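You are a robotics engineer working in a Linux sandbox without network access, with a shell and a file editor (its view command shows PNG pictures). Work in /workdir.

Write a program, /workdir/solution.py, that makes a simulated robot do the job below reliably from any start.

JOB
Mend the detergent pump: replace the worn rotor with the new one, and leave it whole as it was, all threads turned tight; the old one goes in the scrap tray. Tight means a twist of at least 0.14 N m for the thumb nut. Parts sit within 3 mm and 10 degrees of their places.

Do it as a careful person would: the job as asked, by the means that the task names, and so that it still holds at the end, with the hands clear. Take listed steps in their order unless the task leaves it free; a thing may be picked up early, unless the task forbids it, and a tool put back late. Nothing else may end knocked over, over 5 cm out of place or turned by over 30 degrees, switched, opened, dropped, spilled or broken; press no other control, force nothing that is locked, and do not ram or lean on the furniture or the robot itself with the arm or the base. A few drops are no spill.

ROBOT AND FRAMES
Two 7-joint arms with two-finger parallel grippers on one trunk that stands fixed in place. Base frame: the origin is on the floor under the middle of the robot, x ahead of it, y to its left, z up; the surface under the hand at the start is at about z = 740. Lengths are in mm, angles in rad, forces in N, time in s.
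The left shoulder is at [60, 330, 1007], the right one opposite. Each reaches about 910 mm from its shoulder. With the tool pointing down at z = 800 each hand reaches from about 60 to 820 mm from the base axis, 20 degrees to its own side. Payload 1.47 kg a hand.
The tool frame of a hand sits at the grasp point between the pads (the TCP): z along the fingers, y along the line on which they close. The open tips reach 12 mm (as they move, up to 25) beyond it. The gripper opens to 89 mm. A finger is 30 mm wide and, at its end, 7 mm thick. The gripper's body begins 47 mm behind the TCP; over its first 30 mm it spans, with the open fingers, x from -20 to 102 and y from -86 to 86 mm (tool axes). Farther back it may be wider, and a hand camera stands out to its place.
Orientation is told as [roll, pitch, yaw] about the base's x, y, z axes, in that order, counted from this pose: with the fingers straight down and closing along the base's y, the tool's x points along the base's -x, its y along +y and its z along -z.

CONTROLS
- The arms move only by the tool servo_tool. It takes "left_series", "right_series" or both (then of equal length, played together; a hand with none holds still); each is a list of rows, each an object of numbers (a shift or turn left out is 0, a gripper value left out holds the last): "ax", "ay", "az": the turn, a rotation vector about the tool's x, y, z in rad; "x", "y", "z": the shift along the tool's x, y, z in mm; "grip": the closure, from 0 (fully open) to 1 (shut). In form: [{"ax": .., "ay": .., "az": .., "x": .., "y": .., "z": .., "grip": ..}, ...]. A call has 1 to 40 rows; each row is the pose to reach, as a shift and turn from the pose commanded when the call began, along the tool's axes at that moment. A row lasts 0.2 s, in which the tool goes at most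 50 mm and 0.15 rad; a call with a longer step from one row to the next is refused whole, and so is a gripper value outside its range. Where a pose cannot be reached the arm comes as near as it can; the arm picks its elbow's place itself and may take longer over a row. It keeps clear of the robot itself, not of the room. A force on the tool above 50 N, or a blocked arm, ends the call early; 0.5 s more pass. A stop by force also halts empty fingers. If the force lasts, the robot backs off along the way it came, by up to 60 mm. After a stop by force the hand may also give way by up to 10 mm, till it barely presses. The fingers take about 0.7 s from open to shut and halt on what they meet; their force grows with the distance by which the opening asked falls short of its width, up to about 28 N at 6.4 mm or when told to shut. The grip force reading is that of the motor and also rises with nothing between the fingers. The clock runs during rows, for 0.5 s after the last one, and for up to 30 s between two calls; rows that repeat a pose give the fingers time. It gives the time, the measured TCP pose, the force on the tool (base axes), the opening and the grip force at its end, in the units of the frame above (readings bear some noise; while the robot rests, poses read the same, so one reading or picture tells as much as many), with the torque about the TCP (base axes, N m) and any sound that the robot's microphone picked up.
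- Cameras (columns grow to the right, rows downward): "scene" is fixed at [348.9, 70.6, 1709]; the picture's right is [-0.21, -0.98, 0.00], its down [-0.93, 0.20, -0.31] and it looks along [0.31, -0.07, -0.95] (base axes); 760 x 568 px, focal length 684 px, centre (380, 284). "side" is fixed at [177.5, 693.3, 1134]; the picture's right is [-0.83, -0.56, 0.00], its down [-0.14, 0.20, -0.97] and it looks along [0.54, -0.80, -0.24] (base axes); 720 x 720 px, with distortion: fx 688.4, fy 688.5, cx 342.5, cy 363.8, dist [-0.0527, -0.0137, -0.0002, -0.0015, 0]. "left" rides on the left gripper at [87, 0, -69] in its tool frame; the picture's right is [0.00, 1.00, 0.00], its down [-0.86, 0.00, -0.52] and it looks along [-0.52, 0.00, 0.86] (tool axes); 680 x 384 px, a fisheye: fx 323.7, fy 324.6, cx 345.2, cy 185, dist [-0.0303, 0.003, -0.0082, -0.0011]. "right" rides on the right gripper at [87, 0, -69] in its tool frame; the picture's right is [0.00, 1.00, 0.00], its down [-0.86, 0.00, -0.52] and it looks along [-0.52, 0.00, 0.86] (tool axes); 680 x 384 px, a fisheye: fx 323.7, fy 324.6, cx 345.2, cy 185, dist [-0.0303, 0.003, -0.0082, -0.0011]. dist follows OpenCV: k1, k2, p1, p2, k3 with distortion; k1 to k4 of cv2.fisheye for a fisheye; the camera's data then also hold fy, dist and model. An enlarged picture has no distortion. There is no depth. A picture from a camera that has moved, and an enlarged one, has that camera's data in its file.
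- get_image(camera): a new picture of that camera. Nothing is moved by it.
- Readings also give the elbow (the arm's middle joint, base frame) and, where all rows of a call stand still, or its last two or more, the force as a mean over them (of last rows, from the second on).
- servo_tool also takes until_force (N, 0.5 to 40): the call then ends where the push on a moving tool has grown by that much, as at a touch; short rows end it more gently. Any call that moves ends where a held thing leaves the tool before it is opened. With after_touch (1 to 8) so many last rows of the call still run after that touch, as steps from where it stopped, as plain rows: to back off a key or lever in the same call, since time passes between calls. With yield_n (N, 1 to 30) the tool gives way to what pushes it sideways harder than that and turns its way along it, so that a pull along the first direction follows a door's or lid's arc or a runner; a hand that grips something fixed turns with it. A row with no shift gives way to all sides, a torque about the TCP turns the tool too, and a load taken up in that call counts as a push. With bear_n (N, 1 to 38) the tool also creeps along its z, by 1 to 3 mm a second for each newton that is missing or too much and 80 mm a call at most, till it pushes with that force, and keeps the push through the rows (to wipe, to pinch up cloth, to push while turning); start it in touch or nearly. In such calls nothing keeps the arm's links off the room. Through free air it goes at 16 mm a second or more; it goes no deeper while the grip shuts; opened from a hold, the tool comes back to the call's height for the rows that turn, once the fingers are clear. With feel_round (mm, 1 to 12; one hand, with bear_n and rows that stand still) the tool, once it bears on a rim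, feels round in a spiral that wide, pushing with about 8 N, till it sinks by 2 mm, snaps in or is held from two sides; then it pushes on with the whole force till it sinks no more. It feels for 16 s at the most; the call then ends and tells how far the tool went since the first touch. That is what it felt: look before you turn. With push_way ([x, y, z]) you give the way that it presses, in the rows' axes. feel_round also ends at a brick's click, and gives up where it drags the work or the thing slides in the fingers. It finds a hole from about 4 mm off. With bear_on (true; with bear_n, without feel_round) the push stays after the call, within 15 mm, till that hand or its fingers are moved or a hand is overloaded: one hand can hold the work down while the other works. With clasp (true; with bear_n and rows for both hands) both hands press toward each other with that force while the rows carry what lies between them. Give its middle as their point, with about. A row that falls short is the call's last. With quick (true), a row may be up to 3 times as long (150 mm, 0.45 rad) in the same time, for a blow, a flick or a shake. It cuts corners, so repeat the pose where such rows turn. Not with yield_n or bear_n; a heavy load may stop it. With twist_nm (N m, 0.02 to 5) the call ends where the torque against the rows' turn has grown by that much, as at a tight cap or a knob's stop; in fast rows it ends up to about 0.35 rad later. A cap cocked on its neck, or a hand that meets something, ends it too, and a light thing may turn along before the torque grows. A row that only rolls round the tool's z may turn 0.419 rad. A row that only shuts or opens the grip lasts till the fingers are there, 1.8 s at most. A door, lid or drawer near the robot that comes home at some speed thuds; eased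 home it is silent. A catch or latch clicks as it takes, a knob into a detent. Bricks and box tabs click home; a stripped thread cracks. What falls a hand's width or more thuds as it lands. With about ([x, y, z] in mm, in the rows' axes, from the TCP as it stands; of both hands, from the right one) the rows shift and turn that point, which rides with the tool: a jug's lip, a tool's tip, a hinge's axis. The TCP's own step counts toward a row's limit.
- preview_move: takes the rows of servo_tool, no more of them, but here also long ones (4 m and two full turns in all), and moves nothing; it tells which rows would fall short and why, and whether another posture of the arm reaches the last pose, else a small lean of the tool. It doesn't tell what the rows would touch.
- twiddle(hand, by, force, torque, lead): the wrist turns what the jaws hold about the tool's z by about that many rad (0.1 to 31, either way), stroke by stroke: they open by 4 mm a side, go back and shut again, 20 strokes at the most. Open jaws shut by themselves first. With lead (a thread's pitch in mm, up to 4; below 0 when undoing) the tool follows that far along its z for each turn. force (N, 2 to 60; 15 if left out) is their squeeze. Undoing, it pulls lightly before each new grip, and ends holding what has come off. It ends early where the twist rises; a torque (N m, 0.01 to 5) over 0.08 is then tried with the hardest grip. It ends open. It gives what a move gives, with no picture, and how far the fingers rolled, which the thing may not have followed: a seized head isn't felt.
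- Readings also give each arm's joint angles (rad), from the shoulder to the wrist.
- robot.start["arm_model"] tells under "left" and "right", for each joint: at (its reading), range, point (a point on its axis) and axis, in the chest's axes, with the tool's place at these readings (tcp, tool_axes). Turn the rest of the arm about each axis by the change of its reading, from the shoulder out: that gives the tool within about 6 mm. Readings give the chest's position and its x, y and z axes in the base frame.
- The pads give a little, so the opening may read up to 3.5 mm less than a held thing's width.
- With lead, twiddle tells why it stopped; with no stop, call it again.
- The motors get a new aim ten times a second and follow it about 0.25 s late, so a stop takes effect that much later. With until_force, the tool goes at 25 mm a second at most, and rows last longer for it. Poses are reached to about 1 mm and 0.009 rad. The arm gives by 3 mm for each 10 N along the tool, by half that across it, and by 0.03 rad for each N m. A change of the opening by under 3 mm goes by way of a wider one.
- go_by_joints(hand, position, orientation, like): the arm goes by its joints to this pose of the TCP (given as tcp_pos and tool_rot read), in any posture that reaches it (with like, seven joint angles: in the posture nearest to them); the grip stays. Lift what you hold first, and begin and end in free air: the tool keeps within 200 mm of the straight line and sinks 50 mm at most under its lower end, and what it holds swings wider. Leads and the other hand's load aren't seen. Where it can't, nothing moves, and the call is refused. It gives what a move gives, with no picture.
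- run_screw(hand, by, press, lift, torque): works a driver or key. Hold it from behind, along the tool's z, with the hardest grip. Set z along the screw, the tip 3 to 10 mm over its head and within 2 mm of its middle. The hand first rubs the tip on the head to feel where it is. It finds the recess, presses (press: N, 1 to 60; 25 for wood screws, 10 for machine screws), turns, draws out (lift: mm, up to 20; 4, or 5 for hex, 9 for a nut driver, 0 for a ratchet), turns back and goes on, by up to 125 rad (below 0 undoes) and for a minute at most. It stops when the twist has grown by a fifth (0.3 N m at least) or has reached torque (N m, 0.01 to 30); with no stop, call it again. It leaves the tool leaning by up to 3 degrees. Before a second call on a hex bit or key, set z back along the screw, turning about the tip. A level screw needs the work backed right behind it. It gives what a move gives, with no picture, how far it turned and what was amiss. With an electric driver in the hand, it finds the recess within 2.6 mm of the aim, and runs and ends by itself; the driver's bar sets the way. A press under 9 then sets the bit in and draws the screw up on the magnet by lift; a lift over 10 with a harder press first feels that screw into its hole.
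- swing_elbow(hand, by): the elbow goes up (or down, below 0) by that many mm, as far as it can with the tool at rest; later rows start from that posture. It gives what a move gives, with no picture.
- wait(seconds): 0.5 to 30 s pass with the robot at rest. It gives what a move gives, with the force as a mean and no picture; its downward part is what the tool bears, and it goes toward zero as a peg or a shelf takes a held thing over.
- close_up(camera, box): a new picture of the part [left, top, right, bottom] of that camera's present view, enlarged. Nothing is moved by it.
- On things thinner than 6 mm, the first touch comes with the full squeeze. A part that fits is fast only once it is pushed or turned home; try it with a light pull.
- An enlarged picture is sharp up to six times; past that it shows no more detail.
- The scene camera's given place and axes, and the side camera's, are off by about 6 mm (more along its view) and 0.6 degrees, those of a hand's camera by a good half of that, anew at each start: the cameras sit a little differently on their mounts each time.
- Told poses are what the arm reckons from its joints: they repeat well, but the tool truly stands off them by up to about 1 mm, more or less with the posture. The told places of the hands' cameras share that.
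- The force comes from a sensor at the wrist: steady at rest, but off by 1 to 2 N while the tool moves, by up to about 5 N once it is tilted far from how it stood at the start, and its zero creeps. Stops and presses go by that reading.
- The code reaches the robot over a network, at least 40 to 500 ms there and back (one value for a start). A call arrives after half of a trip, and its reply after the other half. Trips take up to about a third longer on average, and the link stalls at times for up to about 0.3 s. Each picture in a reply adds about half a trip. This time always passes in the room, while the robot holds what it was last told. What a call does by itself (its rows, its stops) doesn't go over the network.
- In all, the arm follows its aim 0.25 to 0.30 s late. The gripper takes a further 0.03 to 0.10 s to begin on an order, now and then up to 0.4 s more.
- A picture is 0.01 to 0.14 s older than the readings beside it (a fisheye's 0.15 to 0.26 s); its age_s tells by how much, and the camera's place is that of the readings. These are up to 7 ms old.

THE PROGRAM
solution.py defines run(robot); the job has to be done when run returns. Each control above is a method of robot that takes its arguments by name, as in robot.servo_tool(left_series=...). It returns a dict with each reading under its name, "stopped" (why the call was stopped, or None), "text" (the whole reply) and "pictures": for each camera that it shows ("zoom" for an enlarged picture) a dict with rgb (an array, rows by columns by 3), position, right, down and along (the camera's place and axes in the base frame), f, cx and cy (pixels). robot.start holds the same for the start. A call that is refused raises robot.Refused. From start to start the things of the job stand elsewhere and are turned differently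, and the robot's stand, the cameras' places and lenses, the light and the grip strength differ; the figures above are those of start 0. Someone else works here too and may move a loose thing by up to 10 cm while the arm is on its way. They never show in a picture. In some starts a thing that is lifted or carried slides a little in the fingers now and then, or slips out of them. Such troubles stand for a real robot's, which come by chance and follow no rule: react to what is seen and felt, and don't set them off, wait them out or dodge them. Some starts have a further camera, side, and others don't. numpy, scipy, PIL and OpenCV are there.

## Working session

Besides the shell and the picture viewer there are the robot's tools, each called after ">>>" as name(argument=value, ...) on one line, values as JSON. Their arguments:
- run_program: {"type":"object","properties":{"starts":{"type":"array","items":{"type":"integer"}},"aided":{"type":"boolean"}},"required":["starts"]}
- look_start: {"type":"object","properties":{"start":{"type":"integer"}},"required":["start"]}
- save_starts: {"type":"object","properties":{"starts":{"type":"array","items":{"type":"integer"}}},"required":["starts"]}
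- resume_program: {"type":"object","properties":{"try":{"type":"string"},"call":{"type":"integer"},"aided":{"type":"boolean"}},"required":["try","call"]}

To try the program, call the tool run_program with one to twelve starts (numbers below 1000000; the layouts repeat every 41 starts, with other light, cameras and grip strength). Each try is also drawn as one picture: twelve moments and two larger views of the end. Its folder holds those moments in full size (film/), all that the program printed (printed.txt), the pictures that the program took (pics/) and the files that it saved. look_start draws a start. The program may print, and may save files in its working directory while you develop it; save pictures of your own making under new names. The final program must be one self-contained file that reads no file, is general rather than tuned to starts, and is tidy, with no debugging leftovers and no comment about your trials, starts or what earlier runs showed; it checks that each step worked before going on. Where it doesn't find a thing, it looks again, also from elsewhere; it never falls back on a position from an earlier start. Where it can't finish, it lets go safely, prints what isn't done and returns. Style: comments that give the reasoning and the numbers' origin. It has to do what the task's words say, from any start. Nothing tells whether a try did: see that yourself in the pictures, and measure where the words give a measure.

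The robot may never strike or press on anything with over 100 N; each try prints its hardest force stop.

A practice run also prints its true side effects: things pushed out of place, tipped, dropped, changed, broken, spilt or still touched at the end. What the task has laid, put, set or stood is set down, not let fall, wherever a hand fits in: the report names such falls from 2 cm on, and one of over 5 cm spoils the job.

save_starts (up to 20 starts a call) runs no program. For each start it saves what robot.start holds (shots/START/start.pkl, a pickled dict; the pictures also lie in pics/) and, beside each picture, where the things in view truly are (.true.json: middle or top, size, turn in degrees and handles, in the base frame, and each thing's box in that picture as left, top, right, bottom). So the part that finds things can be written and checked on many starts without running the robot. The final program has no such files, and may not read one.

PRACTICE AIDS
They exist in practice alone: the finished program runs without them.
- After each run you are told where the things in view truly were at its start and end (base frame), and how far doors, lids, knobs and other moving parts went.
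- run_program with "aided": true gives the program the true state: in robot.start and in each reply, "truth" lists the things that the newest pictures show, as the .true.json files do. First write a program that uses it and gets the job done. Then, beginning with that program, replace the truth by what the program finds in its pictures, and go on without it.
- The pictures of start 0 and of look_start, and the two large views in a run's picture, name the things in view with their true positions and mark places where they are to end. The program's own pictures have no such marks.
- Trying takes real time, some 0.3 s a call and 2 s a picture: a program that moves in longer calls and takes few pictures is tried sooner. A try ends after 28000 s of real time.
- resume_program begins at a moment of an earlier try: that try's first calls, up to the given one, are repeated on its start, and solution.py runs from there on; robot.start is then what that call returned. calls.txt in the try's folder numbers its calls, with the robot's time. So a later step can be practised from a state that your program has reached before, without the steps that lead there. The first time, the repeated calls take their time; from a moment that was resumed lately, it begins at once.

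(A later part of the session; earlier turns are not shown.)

View /workdir/out/ends.png

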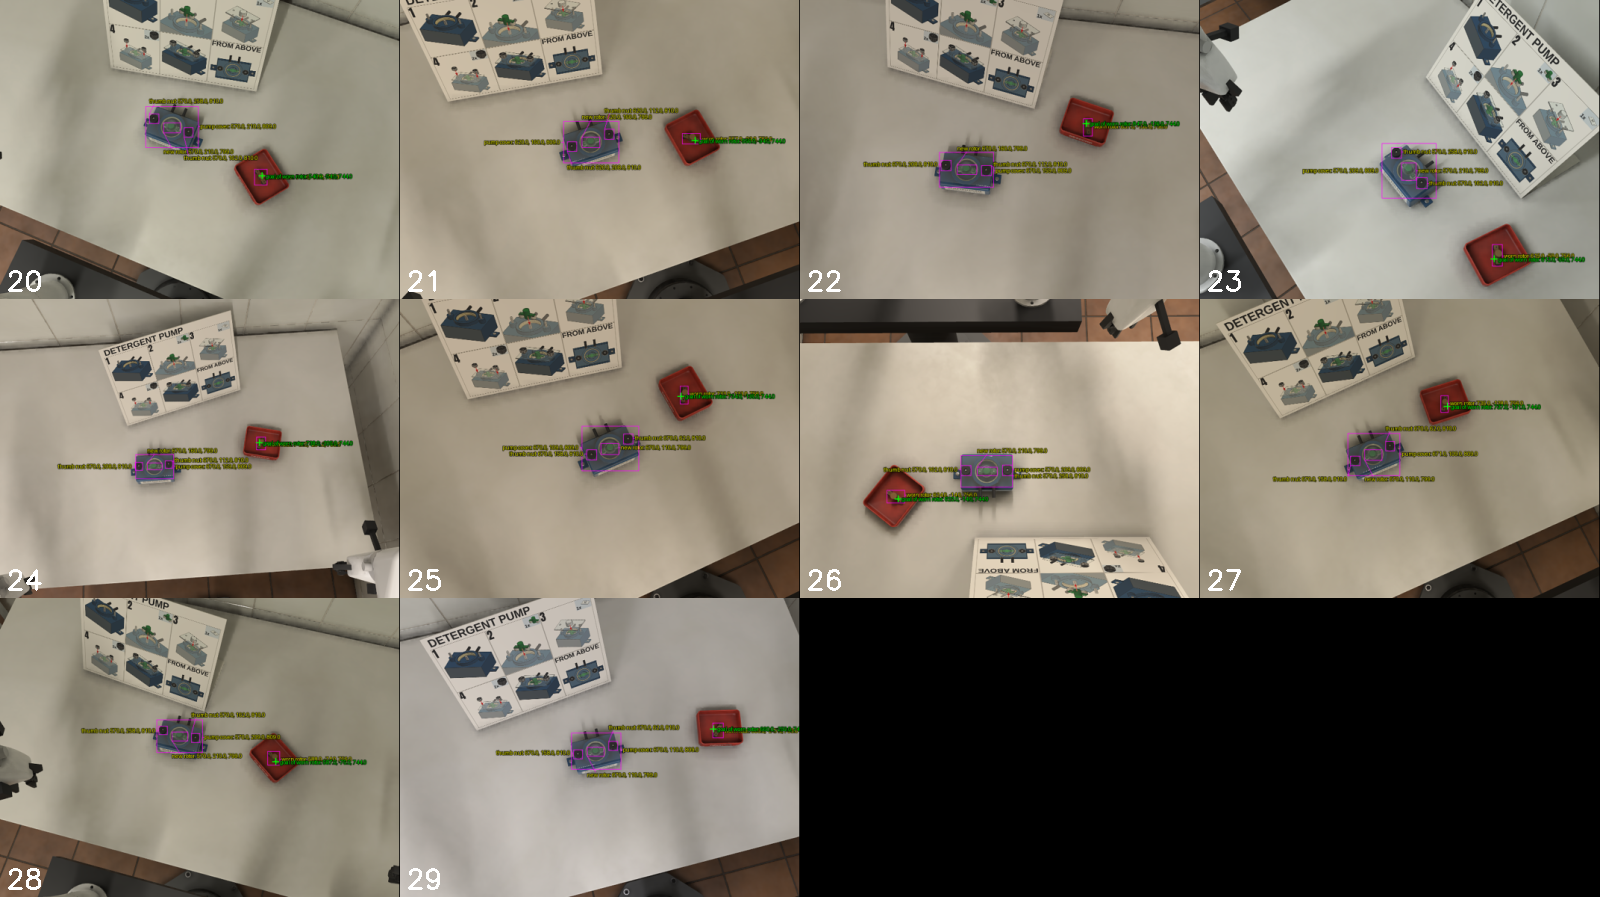

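View /workdir/runs/032_start27/film.png

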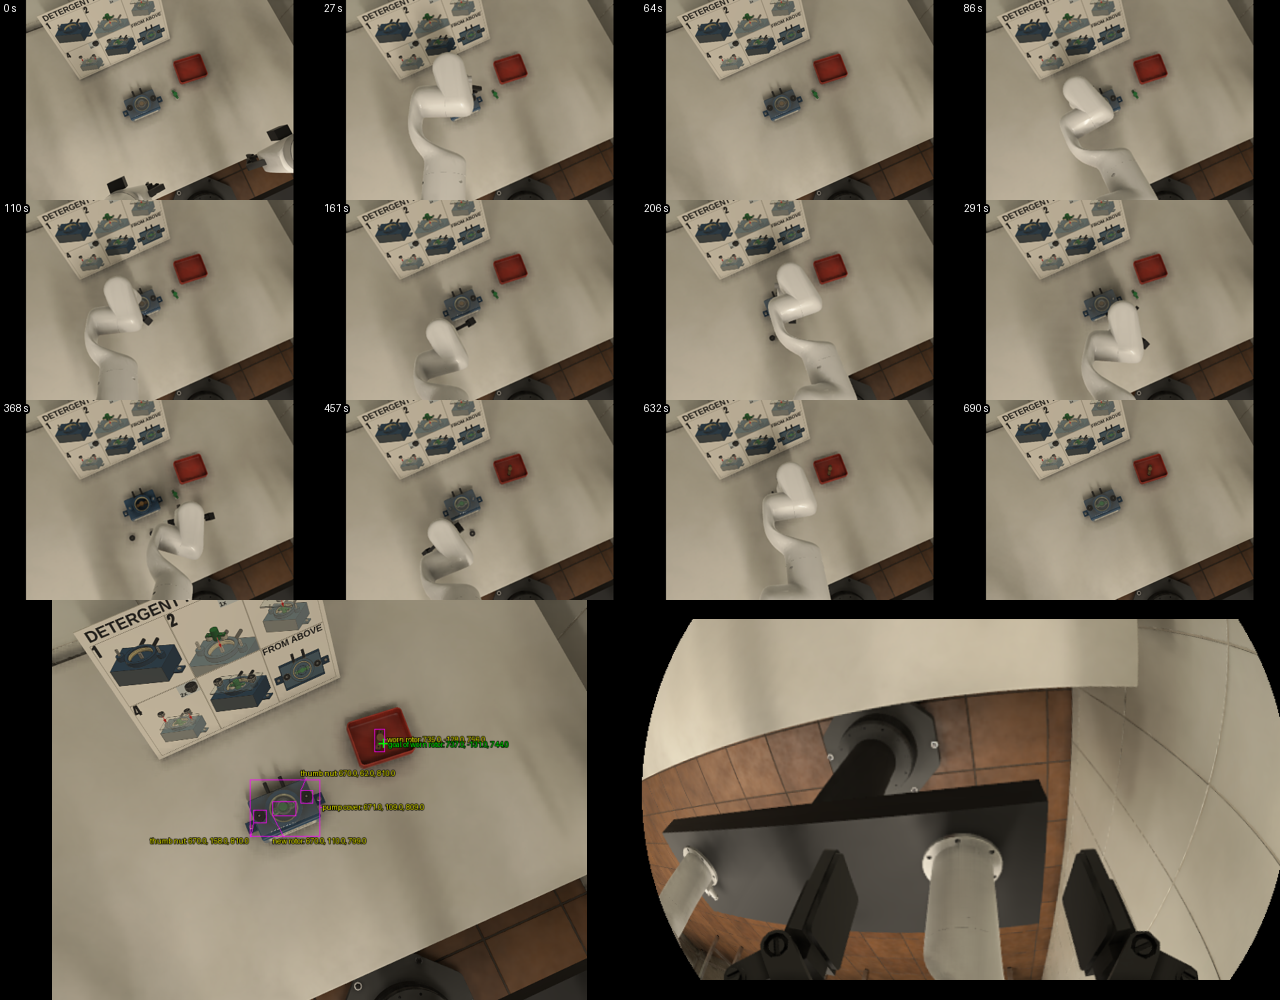

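>>> run_program(starts=[30,31,32,33,34,35,36,37,38,39,40])

```text
start 30: the program ran to its end; ended at 597 s after 286 calls; force stops 0; side effects: none; picture: runs/033_start30/film.png
truly, at the start (base frame, mm): new rotor middle [592.0, -6.0, 753.0], turned -16.0 degrees; pump cover middle [620.0, 160.0, 809.0], turned -90.0 degrees; thumb nut middle [620.0, 208.0, 810.0], turned -90.0 degrees; thumb nut middle [620.0, 112.0, 810.0], turned -90.0 degrees; worn rotor middle [620.0, 160.0, 799.0], turned -90.0 degrees; scrap tray top [741.0, 30.0, 744.0], turned 49.0 degrees
truly, at the end (base frame, mm): new rotor middle [620.0, 160.0, 799.0], turned -90.0 degrees; pump cover middle [620.0, 160.0, 809.0], turned -90.0 degrees; thumb nut middle [620.0, 208.0, 810.0], turned 50.0 degrees; thumb nut middle [620.0, 112.0, 810.0], turned 3.0 degrees; worn rotor middle [738.0, 32.0, 756.0], turned -24.0 degrees; scrap tray top [741.0, 30.0, 744.0], turned 49.0 degrees
The pump is mended.

start 31: the program ran to its end; ended at 543 s after 276 calls; force stops 0; side effects: none; picture: runs/033_start31/film.png
truly, at the start (base frame, mm): new rotor middle [632.0, 85.0, 753.0], turned -51.0 degrees; pump cover middle [620.0, 210.0, 809.0], turned -90.0 degrees; thumb nut middle [620.0, 258.0, 810.0], turned -90.0 degrees; thumb nut middle [620.0, 162.0, 810.0], turned -90.0 degrees; worn rotor middle [620.0, 210.0, 799.0], turned -90.0 degrees; scrap tray top [480.0, 142.0, 744.0], turned 108.0 degrees; scrap tray middle [480.0, 142.0, 754.0], turned 108.0 degrees
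truly, at the end (base frame, mm): new rotor middle [620.0, 210.0, 799.0], turned -90.0 degrees; pump cover middle [620.0, 210.0, 809.0], turned -90.0 degrees; thumb nut middle [620.0, 258.0, 810.0], turned 44.0 degrees; thumb nut middle [620.0, 162.0, 810.0], turned 147.0 degrees; worn rotor middle [481.0, 143.0, 756.0], turned -113.0 degrees; scrap tray top [480.0, 142.0, 744.0], turned 108.0 degrees
The pump is mended.

start 32: the program ran to its end; ended at 620 s after 304 calls; force stops 0; side effects: none; picture: runs/033_start32/film.png
truly, at the start (base frame, mm): new rotor middle [772.0, -181.0, 753.0], turned 35.0 degrees; pump cover middle [670.0, 110.0, 809.0], turned -90.0 degrees; thumb nut middle [670.0, 158.0, 810.0], turned -90.0 degrees; thumb nut middle [670.0, 62.0, 810.0], turned -90.0 degrees; worn rotor middle [670.0, 110.0, 799.0], turned -90.0 degrees; scrap tray top [636.0, -106.0, 744.0], turned -61.0 degrees; scrap tray middle [636.0, -106.0, 754.0], turned -61.0 degrees
truly, at the end (base frame, mm): new rotor middle [670.0, 110.0, 799.0], turned 89.0 degrees; pump cover middle [670.0, 109.0, 809.0], turned -90.0 degrees; thumb nut middle [670.0, 158.0, 810.0], turned 55.0 degrees; thumb nut middle [670.0, 62.0, 810.0], turned 72.0 degrees; worn rotor middle [631.0, -102.0, 756.0], turned -126.0 degrees; scrap tray top [636.0, -106.0, 744.0], turned -61.0 degrees
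the cover is not where it was; trying again
The pump is mended.

start 33: the program ran to its end; ended at 588 s after 283 calls; force stops 0; side effects: none; picture: runs/033_start33/film.png
truly, at the start (base frame, mm): new rotor middle [707.0, 30.0, 753.0], turned -136.0 degrees; pump cover middle [620.0, 260.0, 809.0], turned -90.0 degrees; thumb nut middle [620.0, 308.0, 810.0], turned -90.0 degrees; thumb nut middle [620.0, 212.0, 810.0], turned -90.0 degrees; worn rotor middle [620.0, 260.0, 799.0], turned -90.0 degrees; scrap tray top [574.0, -1.0, 744.0], turned -9.0 degrees; scrap tray middle [574.0, -1.0, 754.0], turned -9.0 degrees
truly, at the end (base frame, mm): new rotor middle [620.0, 260.0, 799.0], turned -90.0 degrees; pump cover middle [621.0, 259.0, 809.0], turned -90.0 degrees; thumb nut middle [620.0, 308.0, 810.0], turned 39.0 degrees; thumb nut middle [620.0, 212.0, 810.0], turned -161.0 degrees; worn rotor middle [575.0, -1.0, 756.0], turned -122.0 degrees; scrap tray top [574.0, -1.0, 744.0], turned -9.0 degrees
The pump is mended.

start 34: the program ran to its end; ended at 554 s after 275 calls; force stops 0; side effects: none; picture: runs/033_start34/film.png
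truly, at the start (base frame, mm): new rotor middle [564.0, -49.0, 753.0], turned -95.0 degrees; pump cover middle [620.0, 160.0, 809.0], turned -90.0 degrees; thumb nut middle [620.0, 208.0, 810.0], turned -90.0 degrees; thumb nut middle [620.0, 112.0, 810.0], turned -90.0 degrees; worn rotor middle [620.0, 160.0, 799.0], turned -90.0 degrees; scrap tray top [743.0, -49.0, 744.0], turned -76.0 degrees
truly, at the end (base frame, mm): new rotor middle [620.0, 160.0, 799.0], turned -90.0 degrees; pump cover middle [620.0, 160.0, 809.0], turned -90.0 degrees; thumb nut middle [620.0, 208.0, 810.0], turned 33.0 degrees; thumb nut middle [620.0, 112.0, 810.0], turned 56.0 degrees; worn rotor middle [740.0, -48.0, 756.0], turned -29.0 degrees; scrap tray top [743.0, -49.0, 744.0], turned -76.0 degrees
The pump is mended.

start 35: the program ran to its end; ended at 760 s after 380 calls; force stops 0; side effects: none; picture: runs/033_start35/film.png
truly, at the start (base frame, mm): new rotor middle [711.0, -69.0, 753.0], turned 92.0 degrees; pump cover middle [670.0, 60.0, 809.0], turned -90.0 degrees; thumb nut middle [670.0, 108.0, 810.0], turned -90.0 degrees; thumb nut middle [670.0, 12.0, 810.0], turned -90.0 degrees; worn rotor middle [670.0, 60.0, 799.0], turned -90.0 degrees; scrap tray top [866.0, -142.0, 744.0], turned -67.0 degrees
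truly, at the end (base frame, mm): new rotor middle [670.0, 60.0, 799.0], turned 90.0 degrees; pump cover middle [671.0, 60.0, 809.0], turned -90.0 degrees; thumb nut middle [670.0, 108.0, 810.0], turned 24.0 degrees; thumb nut middle [670.0, 12.0, 810.0], turned 80.0 degrees; worn rotor middle [866.0, -143.0, 756.0], turned -167.0 degrees; scrap tray top [866.0, -142.0, 744.0], turned -67.0 degrees
the new rotor is not where it was; trying again
the thumb nut slipped out of the fingers; trying again
The pump is mended.

start 36: the program ran to its end; ended at 626 s after 280 calls; force stops 0; side effects: none; picture: runs/033_start36/film.png
truly, at the start (base frame, mm): new rotor middle [632.0, 120.0, 753.0], turned 65.0 degrees; pump cover middle [570.0, 260.0, 809.0], turned -90.0 degrees; thumb nut middle [570.0, 308.0, 810.0], turned -90.0 degrees; thumb nut middle [570.0, 212.0, 810.0], turned -90.0 degrees; worn rotor middle [570.0, 260.0, 799.0], turned -90.0 degrees; scrap tray top [619.0, 7.0, 744.0], turned 174.0 degrees; scrap tray middle [619.0, 7.0, 754.0], turned 174.0 degrees
truly, at the end (base frame, mm): new rotor middle [570.0, 260.0, 799.0], turned 90.0 degrees; pump cover middle [570.0, 259.0, 809.0], turned -90.0 degrees; thumb nut middle [570.0, 308.0, 810.0], turned -118.0 degrees; thumb nut middle [570.0, 212.0, 810.0], turned 140.0 degrees; worn rotor middle [619.0, 7.0, 756.0], turned -119.0 degrees; scrap tray top [619.0, 7.0, 744.0], turned 174.0 degrees
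The pump is mended.

start 37: the program ran to its end; ended at 540 s after 277 calls; force stops 0; side effects: none; picture: runs/033_start37/film.png
truly, at the start (base frame, mm): new rotor middle [453.0, 207.0, 753.0], turned 162.0 degrees; pump cover middle [620.0, 210.0, 809.0], turned -90.0 degrees; thumb nut middle [620.0, 258.0, 810.0], turned -90.0 degrees; thumb nut middle [620.0, 162.0, 810.0], turned -90.0 degrees; worn rotor middle [620.0, 210.0, 799.0], turned -90.0 degrees; scrap tray top [569.0, -90.0, 744.0], turned -86.0 degrees; scrap tray middle [569.0, -90.0, 754.0], turned -86.0 degrees
truly, at the end (base frame, mm): new rotor middle [620.0, 210.0, 799.0], turned 90.0 degrees; pump cover middle [621.0, 209.0, 809.0], turned -90.0 degrees; thumb nut middle [620.0, 258.0, 810.0], turned 54.0 degrees; thumb nut middle [620.0, 162.0, 810.0], turned 64.0 degrees; worn rotor middle [569.0, -90.0, 756.0], turned -129.0 degrees; scrap tray top [569.0, -90.0, 744.0], turned -86.0 degrees
The pump is mended.

start 38: the program ran to its end; ended at 567 s after 277 calls; force stops 0; side effects: none; picture: runs/033_start38/film.png
truly, at the start (base frame, mm): new rotor middle [539.0, -4.0, 753.0], turned -34.0 degrees; pump cover middle [570.0, 160.0, 809.0], turned -90.0 degrees; thumb nut middle [570.0, 208.0, 810.0], turned -90.0 degrees; thumb nut middle [570.0, 112.0, 810.0], turned -90.0 degrees; worn rotor middle [570.0, 160.0, 799.0], turned -90.0 degrees; scrap tray top [627.0, -131.0, 744.0], turned 40.0 degrees; scrap tray middle [627.0, -131.0, 754.0], turned 40.0 degrees
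truly, at the end (base frame, mm): new rotor middle [570.0, 160.0, 799.0], turned -90.0 degrees; pump cover middle [570.0, 159.0, 809.0], turned -90.0 degrees; thumb nut middle [570.0, 208.0, 810.0], turned 168.0 degrees; thumb nut middle [570.0, 112.0, 810.0], turned 4.0 degrees; worn rotor middle [625.0, -128.0, 756.0], turned -38.0 degrees; scrap tray top [627.0, -131.0, 744.0], turned 40.0 degrees
The pump is mended.

start 39: the program ran to its end; ended at 594 s after 295 calls; force stops 0; side effects: none; picture: runs/033_start39/film.png
truly, at the start (base frame, mm): new rotor middle [739.0, 187.0, 753.0], turned 50.0 degrees; pump cover middle [620.0, 160.0, 809.0], turned -90.0 degrees; thumb nut middle [620.0, 208.0, 810.0], turned -90.0 degrees; thumb nut middle [620.0, 112.0, 810.0], turned -90.0 degrees; worn rotor middle [620.0, 160.0, 799.0], turned -90.0 degrees; scrap tray top [795.0, -151.0, 744.0], turned -55.0 degrees
truly, at the end (base frame, mm): new rotor middle [620.0, 160.0, 799.0], turned 90.0 degrees; pump cover middle [620.0, 159.0, 809.0], turned -90.0 degrees; thumb nut middle [620.0, 208.0, 810.0], turned 27.0 degrees; thumb nut middle [620.0, 112.0, 810.0], turned 41.0 degrees; worn rotor middle [794.0, -153.0, 756.0], turned 14.0 degrees; scrap tray top [795.0, -151.0, 744.0], turned -55.0 degrees
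The pump is mended.

start 40: the program ran to its end; ended at 555 s after 274 calls; force stops 0; side effects: none; picture: runs/033_start40/film.png
truly, at the start (base frame, mm): new rotor middle [756.0, 260.0, 753.0], turned 99.0 degrees; pump cover middle [670.0, 210.0, 809.0], turned -90.0 degrees; thumb nut middle [670.0, 258.0, 810.0], turned -90.0 degrees; thumb nut middle [670.0, 162.0, 810.0], turned -90.0 degrees; worn rotor middle [670.0, 210.0, 799.0], turned -90.0 degrees; scrap tray top [652.0, -24.0, 744.0], turned -174.0 degrees; scrap tray middle [652.0, -24.0, 754.0], turned -174.0 degrees
truly, at the end (base frame, mm): new rotor middle [670.0, 210.0, 799.0], turned 90.0 degrees; pump cover middle [670.0, 210.0, 809.0], turned -90.0 degrees; thumb nut middle [670.0, 258.0, 810.0], turned 45.0 degrees; thumb nut middle [670.0, 162.0, 810.0], turned -162.0 degrees; worn rotor middle [653.0, -25.0, 756.0], turned -121.0 degrees; scrap tray top [652.0, -24.0, 744.0], turned -174.0 degrees
The pump is mended.
```

```bash
cd /workdir && cmp solution.py runs/033_start40/solution.py && cmp solution.py runs/032_start20/solution.py && echo same-file; python - <<'E'
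import cv2,numpy as np
ims=[]
for s in range(30,41):
    im=cv2.imread(f'/workdir/runs/033_start{s}/film.png')[600:,52:588]
    im=cv2.resize(im,(400,299),interpolation=cv2.INTER_AREA); cv2.putText(im,str(s),(6,290),0,0.9,(255,255,255),2); ims.append(im)
ims+=[ims[0]*0]
cv2.imwrite('/workdir/out/ends2.png',np.vstack([np.hstack(ims[i:i+4]) for i in (0,4,8)]))
E
```

```text
same-file
```

View /workdir/out/ends2.png

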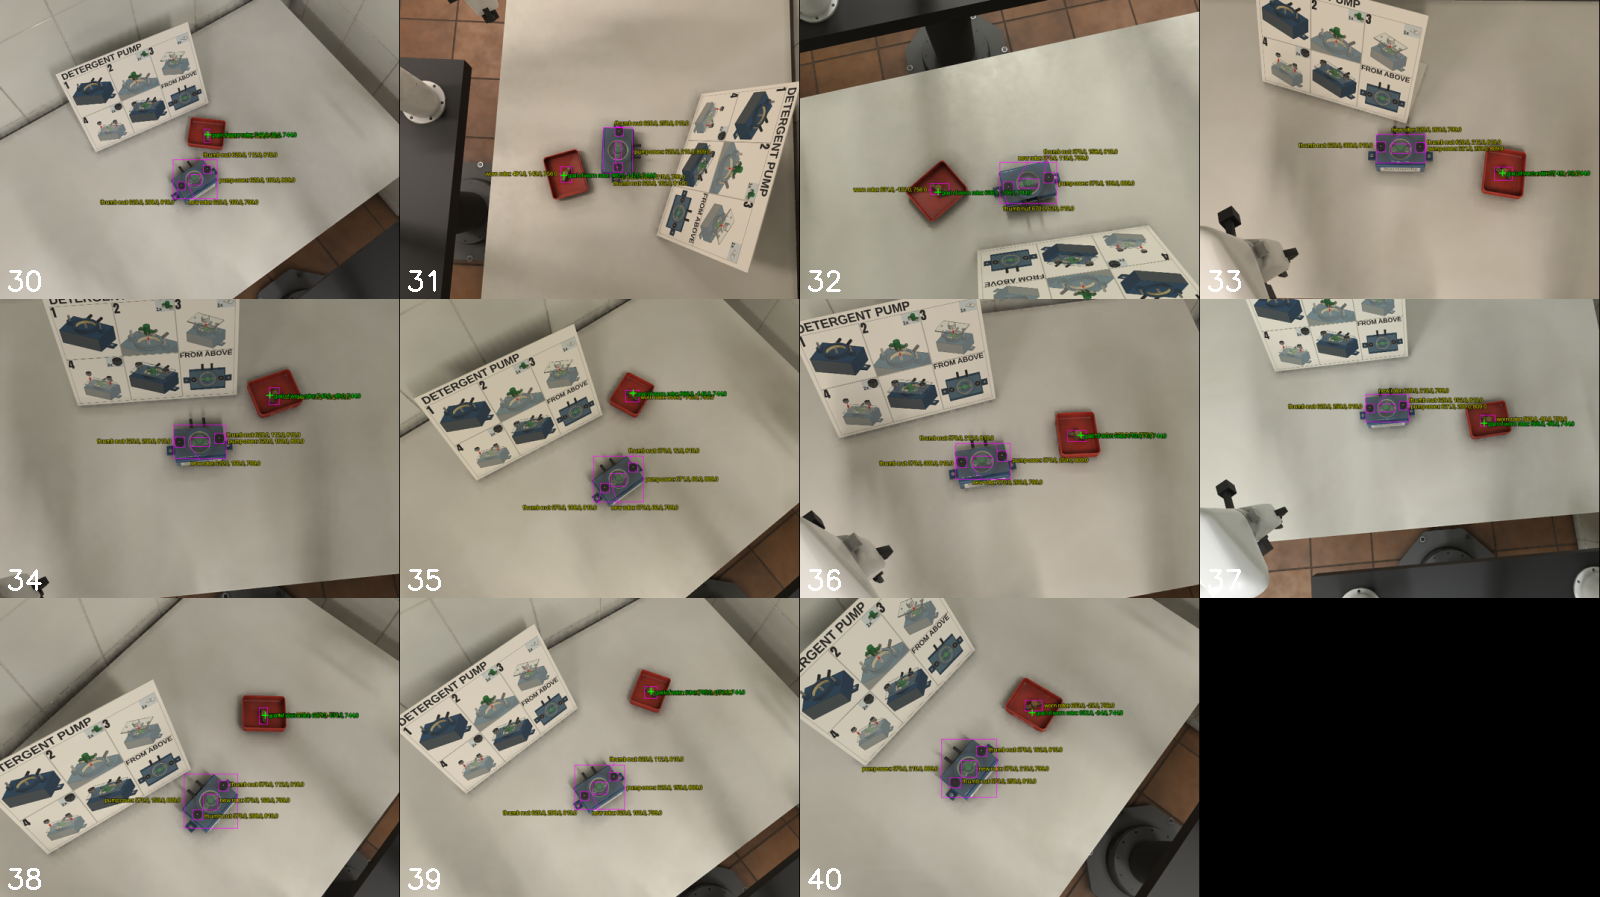

